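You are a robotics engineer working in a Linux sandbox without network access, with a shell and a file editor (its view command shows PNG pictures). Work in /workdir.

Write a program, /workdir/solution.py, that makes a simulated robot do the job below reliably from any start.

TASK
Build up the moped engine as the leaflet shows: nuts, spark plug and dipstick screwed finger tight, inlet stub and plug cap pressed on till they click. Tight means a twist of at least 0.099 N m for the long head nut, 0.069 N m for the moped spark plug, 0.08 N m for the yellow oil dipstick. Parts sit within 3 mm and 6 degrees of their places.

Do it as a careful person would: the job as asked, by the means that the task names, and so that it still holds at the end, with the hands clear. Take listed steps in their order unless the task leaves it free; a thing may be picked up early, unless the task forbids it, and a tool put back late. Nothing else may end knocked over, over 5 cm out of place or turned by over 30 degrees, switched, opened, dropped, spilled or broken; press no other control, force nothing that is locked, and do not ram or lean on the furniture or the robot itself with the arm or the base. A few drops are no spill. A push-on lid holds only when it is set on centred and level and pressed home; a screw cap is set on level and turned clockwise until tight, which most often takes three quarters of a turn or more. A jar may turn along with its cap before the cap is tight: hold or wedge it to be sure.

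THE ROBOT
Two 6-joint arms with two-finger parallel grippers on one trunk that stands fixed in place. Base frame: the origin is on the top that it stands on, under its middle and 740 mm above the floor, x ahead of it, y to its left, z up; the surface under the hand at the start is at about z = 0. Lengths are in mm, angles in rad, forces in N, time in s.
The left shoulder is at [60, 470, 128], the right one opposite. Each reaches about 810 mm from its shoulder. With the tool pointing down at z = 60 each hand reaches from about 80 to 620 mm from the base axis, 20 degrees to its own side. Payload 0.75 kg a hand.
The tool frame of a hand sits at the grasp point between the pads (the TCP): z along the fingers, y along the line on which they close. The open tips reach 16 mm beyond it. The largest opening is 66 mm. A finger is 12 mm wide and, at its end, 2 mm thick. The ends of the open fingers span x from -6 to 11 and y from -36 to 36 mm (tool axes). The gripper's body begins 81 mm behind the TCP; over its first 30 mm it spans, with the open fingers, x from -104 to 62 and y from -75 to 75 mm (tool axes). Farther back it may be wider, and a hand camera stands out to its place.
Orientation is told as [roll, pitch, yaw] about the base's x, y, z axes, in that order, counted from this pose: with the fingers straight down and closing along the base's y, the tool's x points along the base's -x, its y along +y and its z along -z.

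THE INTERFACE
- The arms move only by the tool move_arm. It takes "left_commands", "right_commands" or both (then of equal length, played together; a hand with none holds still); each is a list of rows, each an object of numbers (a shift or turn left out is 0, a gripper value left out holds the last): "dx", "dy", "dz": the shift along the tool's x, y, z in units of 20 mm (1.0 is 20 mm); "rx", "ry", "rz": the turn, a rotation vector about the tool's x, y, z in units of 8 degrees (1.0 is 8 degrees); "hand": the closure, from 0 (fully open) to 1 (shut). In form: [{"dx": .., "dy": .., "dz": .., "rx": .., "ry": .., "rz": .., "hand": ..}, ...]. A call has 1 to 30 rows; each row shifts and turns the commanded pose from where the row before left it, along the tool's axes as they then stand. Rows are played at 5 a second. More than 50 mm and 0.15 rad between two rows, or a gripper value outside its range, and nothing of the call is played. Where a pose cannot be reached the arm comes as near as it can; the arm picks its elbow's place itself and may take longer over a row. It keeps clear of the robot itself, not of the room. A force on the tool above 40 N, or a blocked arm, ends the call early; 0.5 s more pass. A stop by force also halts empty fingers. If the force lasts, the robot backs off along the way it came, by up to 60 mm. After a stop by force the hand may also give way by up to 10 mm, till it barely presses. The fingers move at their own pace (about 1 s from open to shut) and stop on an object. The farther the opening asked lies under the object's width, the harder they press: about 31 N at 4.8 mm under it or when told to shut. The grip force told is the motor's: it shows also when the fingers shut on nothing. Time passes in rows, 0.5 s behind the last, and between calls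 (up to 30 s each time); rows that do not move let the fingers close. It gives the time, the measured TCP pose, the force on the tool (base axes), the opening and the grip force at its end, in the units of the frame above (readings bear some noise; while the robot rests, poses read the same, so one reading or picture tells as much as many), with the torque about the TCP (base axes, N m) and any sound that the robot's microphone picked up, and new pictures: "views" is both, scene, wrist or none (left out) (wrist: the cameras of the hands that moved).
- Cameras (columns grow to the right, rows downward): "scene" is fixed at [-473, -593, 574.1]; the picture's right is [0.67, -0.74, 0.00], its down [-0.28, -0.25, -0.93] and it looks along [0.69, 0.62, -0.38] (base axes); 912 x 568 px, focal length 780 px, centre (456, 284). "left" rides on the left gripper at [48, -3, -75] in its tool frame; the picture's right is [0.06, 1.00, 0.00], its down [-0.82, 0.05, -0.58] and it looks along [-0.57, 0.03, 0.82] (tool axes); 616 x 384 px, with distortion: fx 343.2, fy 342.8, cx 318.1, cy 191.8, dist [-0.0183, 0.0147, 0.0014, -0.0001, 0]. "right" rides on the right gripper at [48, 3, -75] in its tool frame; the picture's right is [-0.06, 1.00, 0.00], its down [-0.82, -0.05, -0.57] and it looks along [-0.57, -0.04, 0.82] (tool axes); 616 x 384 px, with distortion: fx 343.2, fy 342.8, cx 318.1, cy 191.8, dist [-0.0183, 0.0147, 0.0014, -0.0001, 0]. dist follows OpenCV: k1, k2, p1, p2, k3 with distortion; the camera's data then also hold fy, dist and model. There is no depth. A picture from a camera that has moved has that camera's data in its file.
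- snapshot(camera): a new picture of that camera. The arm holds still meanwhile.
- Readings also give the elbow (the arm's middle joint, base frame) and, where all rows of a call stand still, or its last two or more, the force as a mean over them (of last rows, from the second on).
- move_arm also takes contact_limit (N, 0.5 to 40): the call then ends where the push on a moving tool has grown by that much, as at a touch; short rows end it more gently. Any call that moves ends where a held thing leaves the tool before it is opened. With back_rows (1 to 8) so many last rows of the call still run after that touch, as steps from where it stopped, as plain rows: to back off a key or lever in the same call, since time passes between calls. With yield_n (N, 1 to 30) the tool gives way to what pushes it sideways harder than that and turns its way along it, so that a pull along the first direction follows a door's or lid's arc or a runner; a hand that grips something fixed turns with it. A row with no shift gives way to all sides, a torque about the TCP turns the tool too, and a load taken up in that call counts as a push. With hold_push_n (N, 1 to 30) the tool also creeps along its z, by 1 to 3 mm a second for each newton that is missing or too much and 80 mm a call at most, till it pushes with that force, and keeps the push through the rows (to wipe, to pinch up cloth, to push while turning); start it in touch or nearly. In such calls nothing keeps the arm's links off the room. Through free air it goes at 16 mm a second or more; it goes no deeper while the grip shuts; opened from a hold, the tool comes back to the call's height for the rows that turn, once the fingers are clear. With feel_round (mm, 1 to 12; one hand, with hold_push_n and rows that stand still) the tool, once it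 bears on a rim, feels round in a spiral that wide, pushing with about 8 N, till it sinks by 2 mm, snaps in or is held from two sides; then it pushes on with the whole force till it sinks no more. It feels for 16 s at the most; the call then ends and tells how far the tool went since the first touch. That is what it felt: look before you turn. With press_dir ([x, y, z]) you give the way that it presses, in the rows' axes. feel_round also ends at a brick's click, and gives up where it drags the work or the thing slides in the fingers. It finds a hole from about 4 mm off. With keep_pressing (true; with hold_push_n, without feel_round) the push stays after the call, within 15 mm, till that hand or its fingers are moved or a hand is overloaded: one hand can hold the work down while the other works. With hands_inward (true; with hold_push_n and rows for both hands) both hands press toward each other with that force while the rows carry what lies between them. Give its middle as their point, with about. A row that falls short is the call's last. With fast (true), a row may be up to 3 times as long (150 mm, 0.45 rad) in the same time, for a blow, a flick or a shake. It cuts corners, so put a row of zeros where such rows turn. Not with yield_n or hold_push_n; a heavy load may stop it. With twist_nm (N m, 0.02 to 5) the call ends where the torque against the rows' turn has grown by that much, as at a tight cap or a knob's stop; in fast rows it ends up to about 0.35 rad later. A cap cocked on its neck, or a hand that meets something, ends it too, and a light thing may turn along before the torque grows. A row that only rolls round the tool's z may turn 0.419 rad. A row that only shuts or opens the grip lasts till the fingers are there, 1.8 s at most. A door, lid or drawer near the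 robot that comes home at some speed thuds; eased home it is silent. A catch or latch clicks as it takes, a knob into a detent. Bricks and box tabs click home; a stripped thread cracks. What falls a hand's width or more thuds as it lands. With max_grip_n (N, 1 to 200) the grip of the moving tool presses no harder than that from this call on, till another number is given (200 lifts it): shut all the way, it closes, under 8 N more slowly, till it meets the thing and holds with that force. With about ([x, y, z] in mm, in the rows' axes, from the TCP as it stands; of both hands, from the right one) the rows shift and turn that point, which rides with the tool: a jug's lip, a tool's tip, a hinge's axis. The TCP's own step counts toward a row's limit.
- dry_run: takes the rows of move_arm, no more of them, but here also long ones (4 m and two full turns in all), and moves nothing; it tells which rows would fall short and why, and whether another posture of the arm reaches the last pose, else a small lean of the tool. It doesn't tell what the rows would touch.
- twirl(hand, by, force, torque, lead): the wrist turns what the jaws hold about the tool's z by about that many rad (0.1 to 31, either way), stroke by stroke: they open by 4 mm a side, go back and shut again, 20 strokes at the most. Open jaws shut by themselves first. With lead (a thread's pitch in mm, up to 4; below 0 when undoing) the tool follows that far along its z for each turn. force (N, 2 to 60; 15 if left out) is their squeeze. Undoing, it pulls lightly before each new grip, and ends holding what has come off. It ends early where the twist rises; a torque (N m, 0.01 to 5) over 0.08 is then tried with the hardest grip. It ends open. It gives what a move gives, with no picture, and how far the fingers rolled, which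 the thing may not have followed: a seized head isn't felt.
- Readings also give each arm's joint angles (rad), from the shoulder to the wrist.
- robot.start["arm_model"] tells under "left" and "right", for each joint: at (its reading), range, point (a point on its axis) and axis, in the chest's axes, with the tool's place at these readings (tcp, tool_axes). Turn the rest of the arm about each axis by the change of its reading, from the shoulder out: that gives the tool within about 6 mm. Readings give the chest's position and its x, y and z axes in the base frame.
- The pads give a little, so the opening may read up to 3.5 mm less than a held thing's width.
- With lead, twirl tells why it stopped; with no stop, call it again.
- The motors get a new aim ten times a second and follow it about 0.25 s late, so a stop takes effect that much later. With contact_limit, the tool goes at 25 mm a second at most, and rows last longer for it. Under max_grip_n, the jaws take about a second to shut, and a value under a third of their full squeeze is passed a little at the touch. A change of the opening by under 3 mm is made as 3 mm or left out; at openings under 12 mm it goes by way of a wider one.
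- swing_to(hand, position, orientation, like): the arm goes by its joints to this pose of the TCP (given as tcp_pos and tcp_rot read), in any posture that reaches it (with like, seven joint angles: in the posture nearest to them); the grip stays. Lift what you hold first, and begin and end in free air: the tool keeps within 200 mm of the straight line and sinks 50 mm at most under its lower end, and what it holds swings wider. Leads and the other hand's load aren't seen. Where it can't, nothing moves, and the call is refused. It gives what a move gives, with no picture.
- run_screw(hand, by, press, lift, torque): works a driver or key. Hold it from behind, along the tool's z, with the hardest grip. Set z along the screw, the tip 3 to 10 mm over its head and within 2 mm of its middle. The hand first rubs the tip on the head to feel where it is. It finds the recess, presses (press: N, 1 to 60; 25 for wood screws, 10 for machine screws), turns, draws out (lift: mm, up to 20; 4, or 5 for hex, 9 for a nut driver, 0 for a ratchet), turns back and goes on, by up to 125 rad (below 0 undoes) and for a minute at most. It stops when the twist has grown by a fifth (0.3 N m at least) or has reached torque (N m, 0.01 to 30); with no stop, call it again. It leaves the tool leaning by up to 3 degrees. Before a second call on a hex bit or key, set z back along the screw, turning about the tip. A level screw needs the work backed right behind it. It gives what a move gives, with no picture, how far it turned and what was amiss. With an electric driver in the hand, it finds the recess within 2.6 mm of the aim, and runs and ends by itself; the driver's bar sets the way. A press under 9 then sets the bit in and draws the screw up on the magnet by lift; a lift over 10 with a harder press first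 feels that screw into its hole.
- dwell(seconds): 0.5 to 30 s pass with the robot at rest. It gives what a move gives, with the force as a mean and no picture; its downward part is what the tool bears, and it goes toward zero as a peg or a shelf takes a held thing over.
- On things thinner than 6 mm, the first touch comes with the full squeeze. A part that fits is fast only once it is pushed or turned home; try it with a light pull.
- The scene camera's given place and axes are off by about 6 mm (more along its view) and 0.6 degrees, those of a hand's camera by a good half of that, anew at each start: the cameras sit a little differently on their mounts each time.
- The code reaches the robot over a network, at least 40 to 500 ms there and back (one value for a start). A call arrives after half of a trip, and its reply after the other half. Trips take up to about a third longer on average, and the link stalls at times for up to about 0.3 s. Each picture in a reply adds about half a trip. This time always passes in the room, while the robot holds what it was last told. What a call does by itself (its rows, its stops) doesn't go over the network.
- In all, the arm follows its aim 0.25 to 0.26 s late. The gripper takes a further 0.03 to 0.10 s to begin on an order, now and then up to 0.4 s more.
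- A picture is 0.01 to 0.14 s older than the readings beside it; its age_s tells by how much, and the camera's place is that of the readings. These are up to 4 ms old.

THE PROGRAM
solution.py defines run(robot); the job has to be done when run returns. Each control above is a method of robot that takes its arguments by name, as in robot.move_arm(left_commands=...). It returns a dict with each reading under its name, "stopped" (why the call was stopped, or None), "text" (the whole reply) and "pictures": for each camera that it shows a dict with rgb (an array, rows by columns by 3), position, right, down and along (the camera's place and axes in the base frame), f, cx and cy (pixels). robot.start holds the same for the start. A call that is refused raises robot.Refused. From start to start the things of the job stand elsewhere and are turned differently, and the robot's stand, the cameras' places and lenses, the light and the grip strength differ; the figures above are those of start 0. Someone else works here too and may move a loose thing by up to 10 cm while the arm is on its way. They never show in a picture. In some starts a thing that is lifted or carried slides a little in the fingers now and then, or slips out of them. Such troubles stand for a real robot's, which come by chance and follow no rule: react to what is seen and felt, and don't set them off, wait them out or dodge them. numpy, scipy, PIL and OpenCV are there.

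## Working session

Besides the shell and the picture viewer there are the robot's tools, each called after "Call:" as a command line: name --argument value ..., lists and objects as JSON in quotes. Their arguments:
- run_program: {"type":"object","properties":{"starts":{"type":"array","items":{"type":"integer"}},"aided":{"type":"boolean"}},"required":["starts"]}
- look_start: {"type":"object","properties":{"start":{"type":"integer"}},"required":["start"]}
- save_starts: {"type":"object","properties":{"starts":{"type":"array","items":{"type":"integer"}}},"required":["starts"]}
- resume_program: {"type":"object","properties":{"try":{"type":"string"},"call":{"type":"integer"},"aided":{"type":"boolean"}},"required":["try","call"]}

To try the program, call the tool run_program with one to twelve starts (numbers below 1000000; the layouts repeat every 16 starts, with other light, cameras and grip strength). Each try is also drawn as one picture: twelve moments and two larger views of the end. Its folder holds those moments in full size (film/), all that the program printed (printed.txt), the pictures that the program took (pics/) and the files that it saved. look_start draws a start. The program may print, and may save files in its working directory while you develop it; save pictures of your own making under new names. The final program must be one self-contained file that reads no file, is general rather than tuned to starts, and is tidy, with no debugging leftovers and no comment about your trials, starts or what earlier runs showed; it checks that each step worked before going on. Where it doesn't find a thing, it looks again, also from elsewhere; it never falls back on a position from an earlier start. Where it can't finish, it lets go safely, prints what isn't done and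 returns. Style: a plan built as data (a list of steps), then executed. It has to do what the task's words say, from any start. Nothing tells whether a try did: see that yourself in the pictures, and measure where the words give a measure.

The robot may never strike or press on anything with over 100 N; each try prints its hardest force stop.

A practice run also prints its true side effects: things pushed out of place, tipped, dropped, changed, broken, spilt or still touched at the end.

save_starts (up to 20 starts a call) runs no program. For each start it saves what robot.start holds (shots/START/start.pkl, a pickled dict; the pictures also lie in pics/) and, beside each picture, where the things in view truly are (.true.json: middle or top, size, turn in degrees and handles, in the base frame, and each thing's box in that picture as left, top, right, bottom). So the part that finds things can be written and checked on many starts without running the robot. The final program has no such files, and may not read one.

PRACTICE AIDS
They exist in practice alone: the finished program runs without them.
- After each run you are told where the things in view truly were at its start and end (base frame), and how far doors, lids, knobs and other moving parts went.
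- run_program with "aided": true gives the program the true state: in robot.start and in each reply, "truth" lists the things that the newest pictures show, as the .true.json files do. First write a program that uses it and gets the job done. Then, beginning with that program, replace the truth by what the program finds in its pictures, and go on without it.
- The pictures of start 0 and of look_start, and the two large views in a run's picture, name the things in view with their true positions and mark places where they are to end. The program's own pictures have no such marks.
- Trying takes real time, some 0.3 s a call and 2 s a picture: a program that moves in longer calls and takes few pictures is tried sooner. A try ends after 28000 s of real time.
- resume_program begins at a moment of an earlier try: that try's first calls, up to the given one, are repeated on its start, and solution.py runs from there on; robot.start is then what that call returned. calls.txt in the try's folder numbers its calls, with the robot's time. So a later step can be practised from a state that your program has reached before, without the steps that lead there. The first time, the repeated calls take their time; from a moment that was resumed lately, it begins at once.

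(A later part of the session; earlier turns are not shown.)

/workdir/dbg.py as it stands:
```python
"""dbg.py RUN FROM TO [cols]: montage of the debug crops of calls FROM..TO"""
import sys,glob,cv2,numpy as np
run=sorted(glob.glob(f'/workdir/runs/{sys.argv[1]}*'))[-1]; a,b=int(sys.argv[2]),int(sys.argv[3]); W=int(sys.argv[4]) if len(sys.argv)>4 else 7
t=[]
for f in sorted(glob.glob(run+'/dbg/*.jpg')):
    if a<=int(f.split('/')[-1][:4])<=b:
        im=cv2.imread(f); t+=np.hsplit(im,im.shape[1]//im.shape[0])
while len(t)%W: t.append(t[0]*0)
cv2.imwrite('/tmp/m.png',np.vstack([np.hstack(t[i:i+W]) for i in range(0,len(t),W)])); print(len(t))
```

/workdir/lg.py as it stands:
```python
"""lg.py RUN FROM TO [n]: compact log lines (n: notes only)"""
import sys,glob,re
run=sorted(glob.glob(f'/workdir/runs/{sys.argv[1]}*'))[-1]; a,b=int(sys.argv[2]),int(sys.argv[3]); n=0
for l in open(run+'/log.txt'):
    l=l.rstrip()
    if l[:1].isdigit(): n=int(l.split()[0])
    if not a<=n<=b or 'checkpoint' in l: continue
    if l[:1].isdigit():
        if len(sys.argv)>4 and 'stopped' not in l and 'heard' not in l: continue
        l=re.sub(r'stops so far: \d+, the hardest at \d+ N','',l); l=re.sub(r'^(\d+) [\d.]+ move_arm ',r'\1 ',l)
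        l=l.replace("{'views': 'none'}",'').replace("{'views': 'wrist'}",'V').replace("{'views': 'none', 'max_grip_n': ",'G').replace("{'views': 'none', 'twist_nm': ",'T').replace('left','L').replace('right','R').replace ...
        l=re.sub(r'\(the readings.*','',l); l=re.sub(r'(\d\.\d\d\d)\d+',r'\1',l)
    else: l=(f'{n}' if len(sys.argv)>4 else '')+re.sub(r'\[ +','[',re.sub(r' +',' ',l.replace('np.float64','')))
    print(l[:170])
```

```bash
cd /workdir && cat src/85_mount.py src/68_plan.py
```

```text
# ---------------------------------------------------------------- mounting

WRIST_FRICTION = 0.04
HARD_DOWN = 0.25


def guide_of(bench, step):
    return next(thing for thing in bench.things if thing.kind is step.guide and thing.mounted)


def line_up(bench, arm, step):
    """Looks at the step's guide with the part in hand, and gives the part's seat."""
    bench.retire(arm.other)
    found = best_seat(arm, step, bench.engine, arm.held, min(arm.width + 10, WIDEST), bench.space(arm))
    if found is None:
        raise Trouble(f"the {step.kind.name} cannot be brought to its seat")
    seat, guide = found[1], guide_of(bench, step)
    mouth = apply(inv(guide.T) @ seat, Z * step.entry)
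    shape = guide.kind.shape.around(mouth, 30 if step.kind.small else 75)
    hover = seat @ shift(z=step.entry) @ inv(arm.held)
    asides = [(-12, 0), (15, 40), (15, -40)] if step.kind.small else [(0, 0), (0, 85), (0, -85), (40, 0)]
    poses = [shift(z=height) @ hover @ turn(Z, roll * DEG) @ shift(x, y)
             for height in (16, 30, 45) for roll in (0, 35, -35, 70, -70) for x, y in asides]
    views = bench.look_from(arm, poses, shape, guide.T, guide, 3 if step.kind.small else 2,
                            mouth + circle(9, 2, n=12) if step.kind.small else None)
    T = fit(shape, guide.T, views, (1.5, 1.5, 1, 0.004, 0.004, 0.015), 6.0, bench.screens(arm, guide, arm.load), pivot=mouth)[0]
    return T @ inv(guide.T) @ seat


def height_over(seat, arm):
    return apply(inv(seat), arm.load.T[:3, 3])[2]


def sunk(step, part):
    """How far the whole underside of the part lies below the mouth of its guide."""
    corners = step.kind.shape.corners
    return step.entry - apply(inv(part.seat) @ part.T, corners[corners[:, 2] < 0.5])[:, 2].max()


def enter(bench, arm, step, seat):
    """Brings the part onto its guide; where it bears on the rim, it is led round in circles until it sinks."""
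    def tool(height, aside=0.0):
        return seat @ pose(Z * (step.entry + height) + aside) @ inv(arm.held)

    def check(closely=False):
        check_hold(bench, arm, closely)
        if step.kind.small and askew(arm, 5, 10 * DEG):
            raise Trouble(f"the {step.kind.name} sits askew in the fingers")

    part = arm.load
    bench.travel(arm, tool(HOVER), look=True)
    check(closely=step.kind.small)
    part.seat, part.fitter, part.fast, arm.heard, held = seat, arm, False, "", arm.held
    arm.go(tool(4))
    arm.settle(tool(4))
    for radius in (0, 1.5, 3):
        angles = np.radians(range(0, 420, 60)) if radius else []
        arm.go(*(tool(-8, radius * heading(a)) for a in angles), tool(-8), pace=1 if radius else 0.6, free=False, look=True)
        check()
        part.guided = sunk(step, part) > 3.3
        if part.guided:
            return
        if not step.kind.small and differs(arm, held, 4, 4 * DEG):
            break
    raise Trouble(f"the {step.kind.name} does not go in")


def take_again(bench, step, part):
    """Takes hold of a part that is on its guide but not home, and gives the arm."""
    space, final = Space(screens_of(bench.others(part))), final_grips(bench, step)
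    part.seat = frame(part.seat[:3, 3], part.seat[:3, 2], part.T[:3, 0])
    rise = apply(inv(part.seat), part.T[:3, 3])[2]
    options = [(comfort(arm, part.T @ grip.T) + min(room, 4) / 2 + (arm is part.fitter), arm, grip, opening)
               for arm in final for grip in final[arm]
               for room, opening in [widest_room(space, part.seat @ shift(z=step.drop + 2) @ grip.T, grip.width)]]
    _, arm, grip, opening = max(options, key=lambda option: option[0])
    bench.retire(arm.other)
    arm.set_fingers(opening)
    bench.travel(arm, part.T @ grip.T @ shift(z=-max(STANDOFF, step.entry - rise)))
    arm.hold(part, grip, close_on(arm, part, part.T, grip))
    return arm


def lower(arm, step):
    arm.go(arm.load.seat @ shift(z=step.drop - 2.5) @ inv(arm.held), pace=0.6, free=False)


def leave(arm, step):
    """Lets go of the part on its guide, and draws the hand up and away."""
    arm.go(arm.tool, free=False)
    let_go(arm, back=max(STANDOFF, step.entry - step.drop), margin=4)


def clicked(arm):
    return "snap" in arm.heard or "click" in arm.heard


def press(arm, step, part):
    """Presses the part home, ever harder, and tells whether it clicked."""
    arm.set_fingers(0)
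    for push in (8, 14, 20, 25, 30, 34, 38, 42):
        arm.go(part.seat @ inv(arm.held), push=-Z * push)
        if clicked(arm) or arm.wrench[2] > 31 or height_over(part.seat, arm) < -7:
            break
    arm.go(arm.tool, free=False)
    return clicked(arm)


def screw(arm, step, part):
    """Turns the part down stroke by stroke, and tells whether it got tight."""
    waist, corners, notch, seat = arm.grip.waist, step.kind.shape.corners, 2 * np.pi / step.kind.turns, part.seat
    widest = 2 * norm(corners[corners[:, 2] > waist.z, :2], axis=1).max()
    height = np.clip(height_over(seat, arm), 0, step.drop + 1)

    def grip_anew(back, off=0.0):
        arm.go(arm.tool, free=False)
        arm.release()
        arm.set_fingers(widest + (20 if back else 9))
        if back:
            arm.roll(-back)
        arm.go(frame(apply(seat, Z * (max(height, 0) + waist.z + TIP)), -seat[:3, 2], arm.tool[:3, 0]) @ shift(-off))
        arm.set_fingers(0)
        if not waist.width - 5 < arm.width < widest + 4:
            raise Trouble(f"the {step.kind.name} is not between the fingers")

    def tighten():
        """Turns on in small steps, through the rising twist, until the part is hard down or the fingers slip."""
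        twists = []
        for _ in range(2):
            grip_anew(notch * (arm.q[5] > 2.3), PAD)
            for _ in range(11):
                arm.roll(0.04, off=PAD)
                twists.append(arm.wrench[5] - WRIST_FRICTION)
                if twists[-1] > HARD_DOWN:
                    return True
            if np.mean(sorted(twists)[-4:]) < 0.8 * step.twist:
                return False
        return np.mean(sorted(twists)[-6:]) > 1.3 * step.twist

    while height > -2.5 * step.pitch:
        angle = 2.85 - arm.q[5]
        advance = step.pitch * angle / (2 * np.pi)
        arm.go(arm.tool, push=-3 * Z)
        start = arm.q[5]
        stopped = arm.roll(angle, advance, twist_nm=0.8 * step.twist)["stopped"]
        height -= max(advance * (arm.q[5] - start) / angle, 0.3)
        if (stopped or arm.wrench[5] - WRIST_FRICTION > step.twist) and tighten():
            return True
        grip_anew((arm.q[5] + 2.85) // notch * notch)
    return False


FIXINGS = {"press": press, "screw": screw}


def sits(bench, step, part):
    """Looks at a part that was lowered to its seat, notes where it is, and tells whether it sits there."""
    kind, seat, arm = step.kind, part.seat, part.fitter
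    part.T = seated = seat if step.fixing == "lay" else frame(seat[:3, 3], seat[:3, 2], part.T[:3, 0])
    part.lost = False
    views, screens = bench.inspect(arm, part), bench.screens(arm, part)

    def look_for(starts, spread):
        return best_fit(kind, [fit(kind.shape, T, views, spread, 6.0, screens) for T in starts], views, screens)

    turns = np.arange(0, 2 * np.pi / kind.turns - 0.01, 0.35) if step.fixing == "screw" else [0]
    T, merit = look_for((seated @ shift(z=z) @ turn(Z, spin) for z in (0, 3.5, 7) for spin in turns), (1.5, 1.5, 2, 0.04, 0.04, 0.2))
    off = apply(inv(seat), T[:3, 3])
    if merit > 0.8 * CREDIBLE and norm(off[:2]) < 3 and off[2] < 2.8 and angle_between(T[:3, 2], seat[:3, 2]) < 5 * DEG:
        part.T = frame(T[:3, 3], seat[:3, 2], T[:3, 0])
        return True
    tilts = (0.22, 0.45) if kind.height < 4 else (0.27,) * kind.small
    leans = [np.eye(4)] + [turn(heading(k * np.pi / 4), tilt) for k in range(8) for tilt in tilts]
    starts = [T] + [seated @ shift(z=z) @ lean for z in np.arange(4, step.entry + 5, 4) for lean in leans]
    T, merit = look_for(starts, (2, 2, 3, 0.15, 0.15, 0.3))
    part.T, part.lost = (T, False) if merit > CREDIBLE else (seated, True)
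    return False


def on_guide(step, part):
    off = apply(inv(part.seat), part.T[:3, 3])
    return norm(off[:2]) < 4 and sunk(step, part) > 0 and angle_between(part.T[:3, 2], Z) < (30 if step.kind.height < 4 else 10) * DEG


def check_mounted(bench, step, part):
    """Raises Trouble unless the part is on its seat and fast; notes where it is instead."""
    if not sits(bench, step, part):
        if part.lost:
            bench.locate(part.fitter, part)
        part.guided, part.fast = on_guide(step, part), False
        if not part.guided:
            part.seat = None
        raise Trouble(f"the {step.kind.name} does not sit on its seat")
    part.guided = True
    if step.fixing in FIXINGS and not part.fast:
        raise Trouble(f"the {step.kind.name} is not fast")
    part.mounted = True


def mount(bench, step, part):
    """One go at getting the part onto its seat and fast."""
    if part.guided:
        arm = take_again(bench, step, part)
    else:
        arm = bring(bench, step, part)
        enter(bench, arm, step, line_up(bench, arm, step))
        if step.fixing in FIXINGS and askew(arm, 2.5, 3.5 * DEG):
            lower(arm, step)
            leave(arm, step)
            arm = take_again(bench, step, part)
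    lower(arm, step)
    if step.fixing in FIXINGS:
        part.fast |= FIXINGS[step.fixing](arm, step, part)
    leave(arm, step)


# ---------------------------------------------------------------- the plan

class Step:
    """One part to be mounted, with its underside at this place of the engine's frame.

    It meets its guide, the thing that it is lined up with, at the height entry above that place, and is lowered
    to the height drop. There it is let go, pressed home, or screwed down to a twist on a thread of this pitch.
    """

    def __init__(self, kind, place, entry, drop=0.0, guide=ENGINE, fixing="lay", pitch=0.0, twist=0.0):
        self.kind, self.seat, self.entry, self.drop, self.guide = kind, pose(place), entry, drop, guide
        self.fixing, self.pitch, self.twist = fixing, pitch, twist
        self.turns = kind.turns if fixing == "lay" and kind.turns else 24


PLAN = [
    Step(REED, (0, POCKET, 66), entry=24),
    Step(STUB, (0, POCKET, 96), entry=15, guide=REED, fixing="press"),
    Step(DIPSTICK, (0, FILLER, 75), entry=26, drop=5, fixing="screw", pitch=1.5, twist=0.08),
    Step(BASE_GASKET, (0, 0, 100), entry=110, drop=23),
    Step(BARREL, (0, 0, 102), entry=108),
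    Step(HEAD_GASKET, (0, 0, 172), entry=38, drop=4),
    Step(HEAD, (0, 0, 174), entry=36),
    *(Step(WASHER, (x, y, 195), entry=15, drop=3) for x, y in STUDS),
    *(Step(NUT, (x, y, 198), entry=12, drop=6, fixing="screw", pitch=1.0, twist=0.099) for x, y in STUDS),
    Step(PLUG, (0, 0, 178), entry=11, drop=5, guide=HEAD, fixing="screw", pitch=1.25, twist=0.069),
    Step(CAP, (0, 0, 220), entry=16, guide=PLUG, fixing="press"),
]
```

```bash
cd /workdir && python3 lg.py 035_start13 263 312 | cut -c1-220
```

```text
263 R 24 V [298.8 -53.4 177.3] [3.1 3.3 0.9] [-0.05 0.06 -0.07] 18.9 0.1
 # fit look_for moved [-0.4 -0.3 0.4] [-0.7 -1. -3.5] q0.40 n979
 # fit look_for moved [-0.5 -0.2 0.5] [0.1 -0.3 13.2] q0.43 n979
 # fit look_for moved [-0.5 -0.1 0.3] [0.7 0.4 20.3] q0.51 n938
 # fit look_for moved [-0.1 -0. -0.8] [-0.3 -2.1 1.5] q0.51 n861
 # fit look_for moved [-0.3 -0.4 0.2] [-1.1 -1.9 -17. ] q0.52 n864
 # fit look_for moved [-0.4 -0.2 0.5] [-0.1 -0.7 -8.2] q0.40 n974
 # fit look_for moved [-0.4 -0.1 0.6] [0.8 -1.3 1.4] q0.40 n976
 # fit look_for moved [-0.5 -0.2 0.6] [0.2 -0. -3.1] q0.42 n991
 # fit look_for moved [-0.5 -0.2 0.6] [0.3 -0.4 0.7] q0.41 n959
 # fit look_for moved [-0.7 -0.2 0.6] [-1.3 0.5 -1.9] q0.36 n1004
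 # fit look_for moved [-0.7 -0.2 0.5] [-1.6 0.5 5.5] q0.37 n962
 # fit look_for moved [-0.6 -0.1 -2.7] [0.9 0.4 20.6] q0.51 n942
 # fit look_for moved [-0.4 -0.3 -2.8] [-0.6 -1. 1.9] q0.52 n907
 # fit look_for moved [-0.4 -0.3 -2.8] [-0.6 -1.2 -17.6] q0.52 n908
 # fit look_for moved [-0.4 -0.3 -2.8] [-0.3 -1.6 -3.5] q0.39 n919
 # fit look_for moved [-0.4 -0. -2.6] [1.5 -1.3 -0.1] q0.41 n977
 # fit look_for moved [-0.5 -0.2 -2.7] [0.1 -0.4 -1.6] q0.41 n992
 # fit look_for moved [-0.6 -0.1 0.9] [-0.7 0.4 -1.2] q0.35 n970
 # fit look_for moved [-0.7 -0.4 -2.1] [-2. 0.5 -2.3] q0.36 n999
 # fit look_for moved [-0.7 -0.3 -2.2] [-0.8 0.8 2. ] q0.37 n983
 # fit look_for moved [-0.7 -0. -2.2] [0.8 0.8 2.7] q0.39 n1010
 # fit look_for moved [-0.5 -0.1 -4.4] [-0.1 -0.8 0.8] q0.50 n931
 # fit look_for moved [-0.7 0. -2.1] [1.1 0.5 -7.4] q0.40 n950
 # fit look_for moved [-0.6 -0.2 -2.1] [-0.2 0.3 -2.9] q0.37 n993
 # fit look_for moved [-0.6 -0.1 -2. ] [0.5 -0.2 -2.3] q0.33 n982
 # fit look_for moved [-0.6 -0.2 -1.4] [-0.4 -0.6 1.3] q0.31 n1000
 # fit look_for moved [-0.7 -0.3 -1.7] [-1. 0.6 -1.1] q0.34 n980
 # sits True [-0.2 0.7 0.8] False
 # pick green base gasket [215. 436. 25.] ((-0.6), 'left', 'z', -3, 'd', 4, 'open', 66, 'tilt', 0) 0.0s
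265 R 13  [270.6 -410.8 293.7] [-0.8 0.0 -2.5] [-0.01 -0.07 -0.03] 18.9 0.1
267 L 11 V [233.9 429.3 118.9] [-0.3 -0.2 1.0] [0.06 0.06 0.05] 24.2 0.1
269 L 24 V [234.4 463.5 115.4] [1.3 -0.3 0.4] [0.06 -0.02 0.06] 24.2 0.1
 # sight green base gasket 2 73.11842123340114 True [215. 436. 25.] -> [214.4 436.4 24.9] axis [0. 0. 1.]
 # pick green base gasket [214. 436. 25.] ((-0.6), 'left', 'z', -3, 'd', 4, 'open', 66, 'tilt', 0) 0.0s
270 L 2 G200} [234.4 463.3 115.4] [1.3 -0.1 0.7] [0.03 -0.02 0.05] 65.7 0.1
272 L 29 V [225.5 436.0 69.1] [1.4 0.6 0.3] [-0.01 0.05 -0.01] 65.7 0.1
273 L 4  [224.8 434.9 49.6] [0.9 0.5 2.0] [0.01 0.06 0.0] 65.7 0.0
274 L 4  [225.4 433.7 36.4] [0.2 -1.2 0.7] [0.03 0.03 0.02] 65.7 0.1
275 L 2 G6} [225.0 433.9 35.5] [-0.2 0.5 2.1] [-0.06 -0.04 0.02] 61.4 7.1
276 L 8 V [226.3 434.7 68.2] [-0.1 0.7 -2.0] [-0.05 -0.02 -0.01] 61.4 7.1
 # held moved [0.5 -0.5 0. ] [-0.1 -0.1 -0.4] off plan [0.5 -0.5 -1.1] [-0.1 -0.5 -0.4] q0.61
278 L 25 V [211.6 96.0 238.9] [1.8 -3.1 1.2] [0.01 0.01 0.05] 61.4 6.9
280 L 11 V [366.7 147.1 269.5] [-3.0 3.4 -2.8] [0.06 -0.05 -0.04] 61.4 7.2
 # fit line_up moved [0.5 -0.1 -1.1] [0.1 0.1 -0.2] q0.66 n833
282 L 11 V [297.3 95.2 224.7] [1.3 -2.5 1.0] [0.03 0.04 0.06] 61.4 7.1
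 # held moved [-0. 0. 0.1] [0. 0. 0.] off plan [0.4 -0.5 -1.1] [-0.1 -0.4 -0.4] q0.57
283 L 2  [297.5 96.0 224.8] [1.4 -3.0 0.7] [-0.04 0.01 0.05] 61.4 6.7
284 L 2  [296.3 97.7 225.4] [1.3 -1.2 -0.8] [-0.01 -0.03 0.03] 61.4 6.9
285 L 2  [296.8 97.1 227.9] [2.0 -2.8 0.8] [0.02 0.07 -0.04] 61.4 7.2
286 L 7 V [296.5 96.1 218.2] [-0.7 -0.1 0.3] [-0.04 0.0 -0.05] 60.8 2.4
 # held moved [-0.8 0.4 -0.9] [-0.5 -1.1 0.7] off plan [-0.3 -0.1 -2. ] [-0.6 -1.6 0.3] q0.35
288 R 19 V [209.8 28.0 244.6] [1.5 -1.5 -0.3] [-0.01 0.06 0.0] 18.9 0.0
290 R 30  [330.1 -159.9 251.8] [-2.3 -2.6 -3.0] [-0.11 0.02 0.01] 18.9 0.0
291 R 14 V [363.9 -1.4 230.0] [-5.5 -5.1 -2.7] [0.0 -0.02 -0.05] 18.9 0.1
 # held moved [1. -0.9 -3.9] [1.5 2.5 -0.8] off plan [0.7 -1. -5.9] [0.9 1. -0.5] q0.58
293 R 27  [270.4 -411.8 294.9] [1.4 0.2 0.9] [0.05 0.0 0.08] 18.9 0.1
 # witness [217, 224] sees [1.3 0.3 -3.4] [0.8 1. -0.1] off plan [1. 0.2 -5.3] [0.2 -0.5 0.2] q0.38 ADOPTED
 # enter TROUBLE the green base gasket does not go in
 # Trouble: the green base gasket does not go in.
294 L 3  [296.0 97.1 228.1] [-2.9 3.1 -2.2] [-0.03 -0.01 0.01] 60.5 4.5
295 snapshot {'camera': 'L'}
 # held moved [-0.6 0.1 0. ] [0.3 4.6 0.2] off plan [0.1 -0.9 -5.9] [1.1 5.6 -0.3] q0.53
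297 R 18 V [208.1 26.9 256.8] [1.2 -4.8 -1.2] [-0.02 0.1 -0.08] 18.9 0.1
299 R 30  [329.0 -159.2 260.8] [-1.7 -2.7 -1.5] [-0.06 0.02 -0.04] 18.9 0.0
300 R 14 V [361.4 0.6 243.9] [-4.7 -5.2 -4.3] [-0.01 -0.03 -0.06] 18.9 0.0
302 R 27  [271.5 -410.5 292.6] [1.4 1.3 1.3] [0.01 -0.04 0.03] 18.9 0.0
 # witness [218, 220] sees [1.8 -0.2 0.7] [-0.4 1.3 -0.4] off plan [2. -1.1 -5.2] [0.8 6.9 -0.7] q0.40
 # Trouble: the green base gasket cannot be brought to its seat.
303 snapshot {'camera': 'L'}
 # held moved [-0. -0. -0.] [0. 0. 0.] off plan [0.1 -0.9 -5.9] [1.2 5.6 -0.3] q0.53
305 R 18 V [209.3 26.2 257.3] [-1.0 -3.8 -1.6] [0.01 0.07 -0.02] 18.9 0.0
307 R 30  [329.0 -158.1 260.4] [-2.9 -2.1 -1.2] [-0.05 0.02 -0.02] 18.9 0.0
308 R 14 V [362.4 0.9 242.7] [-4.8 -5.9 -3.0] [-0.02 -0.03 -0.04] 18.9 0.0
310 R 27  [272.6 -409.7 292.2] [2.1 0.6 1.7] [0.03 0.02 0.01] 18.9 0.2
 # witness [218, 220] sees [1.5 0.3 0.4] [-0.2 1. 0. ] off plan [1.6 -0.6 -5.5] [1. 6.6 -0.3] q0.43
 # Trouble: the green base gasket cannot be brought to its seat.
311 snapshot {'camera': 'L'}
 # held moved [0. 0. -0.] [-0.1 0. -0. ] off plan [0.1 -0.9 -5.9] [1.1 5.6 -0.3] q0.52
```

```bash
cd /workdir && python3 dbg.py 035_start13 276 302 2 && cat src/80_hands.py
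```

```text
12


# --------------------------------------------------- taking and passing parts

def spins(kind):
    """Turns about its axis by which a part may have rolled in the fingers."""
    return [turn(Z, spin * DEG) for spin in ((0, 20, -20) if kind.small and kind.turns else (0,))]


def hold_axes(arm):
    """In the tool's frame: the way across the load, the way that the fingers close, and the load's axis."""
    return frame(Z, Y, arm.grasped[:3, 2])[:3, [1, 2, 0]]


def differs(arm, held, distance, angle):
    """Tells whether the load sits off that pose in the fingers by more than this distance or tilt."""
    return norm(apply(arm.held, arm.grip.at) - apply(held, arm.grip.at)) > distance or \
        angle_between(arm.held[:3, 2], held[:3, 2]) > angle


def refit_held(arm, slide=0.4):
    """Finds from the arm's last picture how its load sits in the fingers, and tells how well that fits."""
    kind, views = arm.load.kind, [arm.view.in_hand()]
    spread = (1.5, 0.8, slide, 0.008, 0.012, 0.2 if kind.small and kind.turns else 0.02)
    T, quality, _ = max((fit(kind.shape, arm.grasped @ spin, views, spread, 5.0, axes=hold_axes(arm), pivot=arm.grip.at)
                         for spin in spins(kind)), key=lambda result: result[1])
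    if kind.turns == 6:
        T = T @ turn(Z, -round(yaw_of(inv(arm.grasped) @ T) * 3 / np.pi) * np.pi / 3)
    arm.held, arm.load.T, arm.match = T, arm.tool @ T, quality
    return quality


def witness(bench, arm):
    """Has the other hand look at the load from the side, which shows if it has slid or tilted in the fingers."""
    part, helper, pivot, grasped = arm.load, arm.other, pose(arm.grip.at), arm.grasped
    poses = []
    for yaw, pitch, distance in product(np.radians(range(0, 360, 20)), np.radians((-35, -20, 0)), (170, 220, 280, 350)):
        outlook = tool_at(part.middle, yaw, pitch) @ pose(-helper.mount[:3, 3] - unit((-0.8, 0, 1)) * distance)
        side = unit(apply(outlook, helper.mount[:3, 3]) - part.middle)
        if abs(side @ arm.tool[:3, 1]) > 0.45 and side @ unit(SHOULDER[helper.hand] - part.middle) > 0.15:
            poses.append(outlook)
    views = bench.look_from(helper, poses, part.kind.shape, part.T, part)
    tool, spread = arm.tool, (2, 1.2, 2, 0.02, 0.1, 0.2 if part.kind.small and part.kind.turns else 0.02)
    screens = bench.screens(helper, part) + [(finger_shape(round(arm.width)), tool, 1.2)]

    def refit(x=0.0, z=0.0, tilt=0.0):
        start = tool @ nudge(arm.held @ pivot, np.array([x, 0, z, 0, tilt, 0])) @ inv(pivot)
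        return fit(part.kind.shape, start, views, spread, 4.0, screens, tool[:3, :3] @ hold_axes(arm), arm.grip.at)

    if views:
        stayed = best_fit(part.kind, [refit()], views, screens)
        starts = product((-4, 0, 4), (-4, 0, 4), (-0.5, -0.25, 0, 0.25, 0.5))
        slid = best_fit(part.kind, [refit(*start) for start in starts], views, screens)
        T, merit = slid if slid[1] > stayed[1] + 0.05 else stayed
        if merit > 0.8 * CREDIBLE and differs(arm, inv(tool) @ T, 3.2, 3.5 * DEG):
            before, arm.grasped = arm.match, inv(tool) @ T
            if refit_held(arm, slide=1.2) > before - 0.04:
                arm.grasped = arm.held
            else:
                arm.grasped = grasped
                refit_held(arm)
    bench.retire(helper)


def check_hold(bench, arm, closely=False):
    """Finds how the load sits in the fingers; the other hand helps where the arm's own picture leaves doubt."""
    before = arm.match
    if refit_held(arm) < max(0.8 * before, 0.4) or closely:
        witness(bench, arm)


def askew(arm, distance, angle):
    return differs(arm, inv(arm.grip.T), distance, angle)


def close_on(arm, part, T, grip):
    """Goes in to a part at pose T, shuts the fingers on it, and gives its pose in the hand."""
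    goal = T @ grip.T
    arm.go(goal @ shift(z=-grip.depth - 10))
    arm.settle(goal @ shift(z=-grip.depth - 10), 1.2)
    arm.go(goal, free=False)
    opening, on_table = arm.opening, apply(goal, Z * TIP)[2] < -1
    if apply(inv(goal), arm.tool[:3, 3])[2] > -4 - 3 * (grip.waist.z < 0):
        arm.set_fingers(0, HOLDS[part.kind].squeeze)
        if grip.width - 7 < arm.width < grip.width + 2.5:
            pivot, planned = pose(grip.at), inv(grip.T)
            off = gap(planned @ pivot, inv(arm.tool) @ T @ pivot) * (1, 0, 1, 0, 1, 0)
            if on_table and grip.waist.z < 0:
                off[2] = -grip.waist.z
            return nudge(planned @ pivot, off) @ inv(pivot)
        arm.set_fingers(opening)
    arm.go(goal @ shift(z=-STANDOFF), free=False)
    raise Trouble(f"the fingers missed the {part.kind.name}")


def let_go(arm, back=STANDOFF, margin=5):
    """Opens the fingers a little and draws them off the load."""
    tool = arm.tool
    arm.release()
    arm.set_fingers(max(arm.width, arm.grip.width) + 2 * margin)
    arm.go(tool @ shift(z=-back), free=False)


def last_look(bench, arm, part, T, grip, spread):
    """Goes to where the hand sets in for a grip on a part at T, and gives the part's pose as seen from there."""
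    bench.travel(arm, T @ grip.T @ shift(z=-STANDOFF), look=True)
    screens, held = bench.screens(arm, part), arm.other.load is part
    seen, quality, _ = max((fit(part.kind.shape, T @ spin, [arm.view], spread, 5.0, screens, T[:3, :3] if held else np.eye(3))
                            for spin in spins(part.kind)[:3 if held else 1]), key=lambda result: result[1])
    if quality < CREDIBLE:
        raise Trouble(f"the {part.kind.name} is not where it was")
    return spun_like(part.kind, seen, T)


def take(bench, arm, part, grip, opening):
    """Picks up a loose part."""
    bench.retire(arm.other)
    arm.set_fingers(opening)
    part.misses.append((arm, part.T @ grip.T))
    part.T = at_rest(part.kind, last_look(bench, arm, part, part.T, grip, (1.5, 1.5, 0.5, 0.02, 0.02, 0.04)))
    part.picked = part.T
    arm.hold(part, grip, close_on(arm, part, part.T, grip))
    part.misses, on_engine = [], part.middle[2] > 90
    arm.go(shift(z=STANDOFF) @ arm.tool if on_engine else arm.tool @ shift(z=-STANDOFF), look=True, free=False)
    refit_held(arm)


def hand_over(bench, giver, T, end, grip):
    """Passes the giver's load, held up at pose T, to the other hand."""
    taker, part = giver.other, giver.load
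    bench.travel(giver, T @ inv(giver.held), look=True)
    check_hold(bench, giver, closely=True)
    taker.set_fingers(grip.width + 12)
    seen = last_look(bench, taker, part, part.T @ end, grip, (1, 1, 1, 0.03, 0.03, 0.2))
    held = close_on(taker, part, seen, grip)
    let_go(giver, back=50)
    taker.hold(part, grip, held)
    bench.retire(giver)
    taker.look()
    refit_held(taker)


def park(bench, arm):
    """Leaves the arm's load on the table where both arms can get at it."""
    part = arm.load
    spot = parking(arm, np.eye(4) if arm.grip.waist is HOLDS[part.kind].top else part.picked, bench.space(arm))
    bench.travel(arm, shift(z=12) @ spot @ inv(arm.held), look=True)
    check_hold(bench, arm)
    arm.go(shift(z=-0.5) @ spot @ inv(arm.held), pace=0.6, free=False)
    let_go(arm)
    part.T = at_rest(part.kind, part.T)


def bare_space(bench):
    return Space(screens_of(thing for thing in bench.things if thing.mounted or thing.kind in (LEAFLET, STAND)))


def final_grips(bench, step):
    return {arm: mounting_grips(arm, step, bench.engine, bare_space(bench)) for arm in bench.arms.values()}


def pick_for(bench, part, final, shapes=()):
    """The best pick for a part among the other things and these further shapes, or None."""
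    return None if part.lost else best_pick(part, final, Space([*screens_of(bench.others(part)), *shapes]), bare_space(bench))


def choose_part(bench, step):
    """The loose part of the step's kind that is best to get at."""
    parts, final = [thing for thing in bench.things if thing.kind is step.kind and not thing.mounted], final_grips(bench, step)
    return parts[0] if len(parts) == 1 else max(parts, key=lambda part: (pick_for(bench, part, final) or [-np.inf])[0])


def fetch(bench, part, final):
    """Finds a loose part and picks it up; gives the arm that has it."""
    pick = pick_for(bench, part, final)
    arm = pick[1] if pick else bench.nearest_arm(part.middle)
    bench.locate(arm, part)
    if part.kind is BARREL:
        bench.orient(arm, part)
    pick = pick_for(bench, part, final)
    if pick is None:
        raise Trouble(f"no hand can get at the {part.kind.name}")
    _, arm, grip, opening, part.T = pick
    take(bench, arm, part, grip, opening)
    return arm


def bring(bench, step, part):
    """Gets the part into a hand that can mount it, and gives that arm."""
    final = final_grips(bench, step)
    for _ in range(5):
        arm = next((arm for arm in bench.arms.values() if arm.load), None) or fetch(bench, part, final)
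        if arm.grip in final[arm]:
            return arm
        place = arm.grip.waist in HOLDS[step.kind].low and \
            meeting(arm, arm.other, step.kind, arm.held, arm.grip.width, final[arm.other], Space(screens_of(bench.others(part))))
        if place:
            hand_over(bench, arm, *place)
        else:
            park(bench, arm)
    raise Trouble(f"the {step.kind.name} does not get into the right hand")
```

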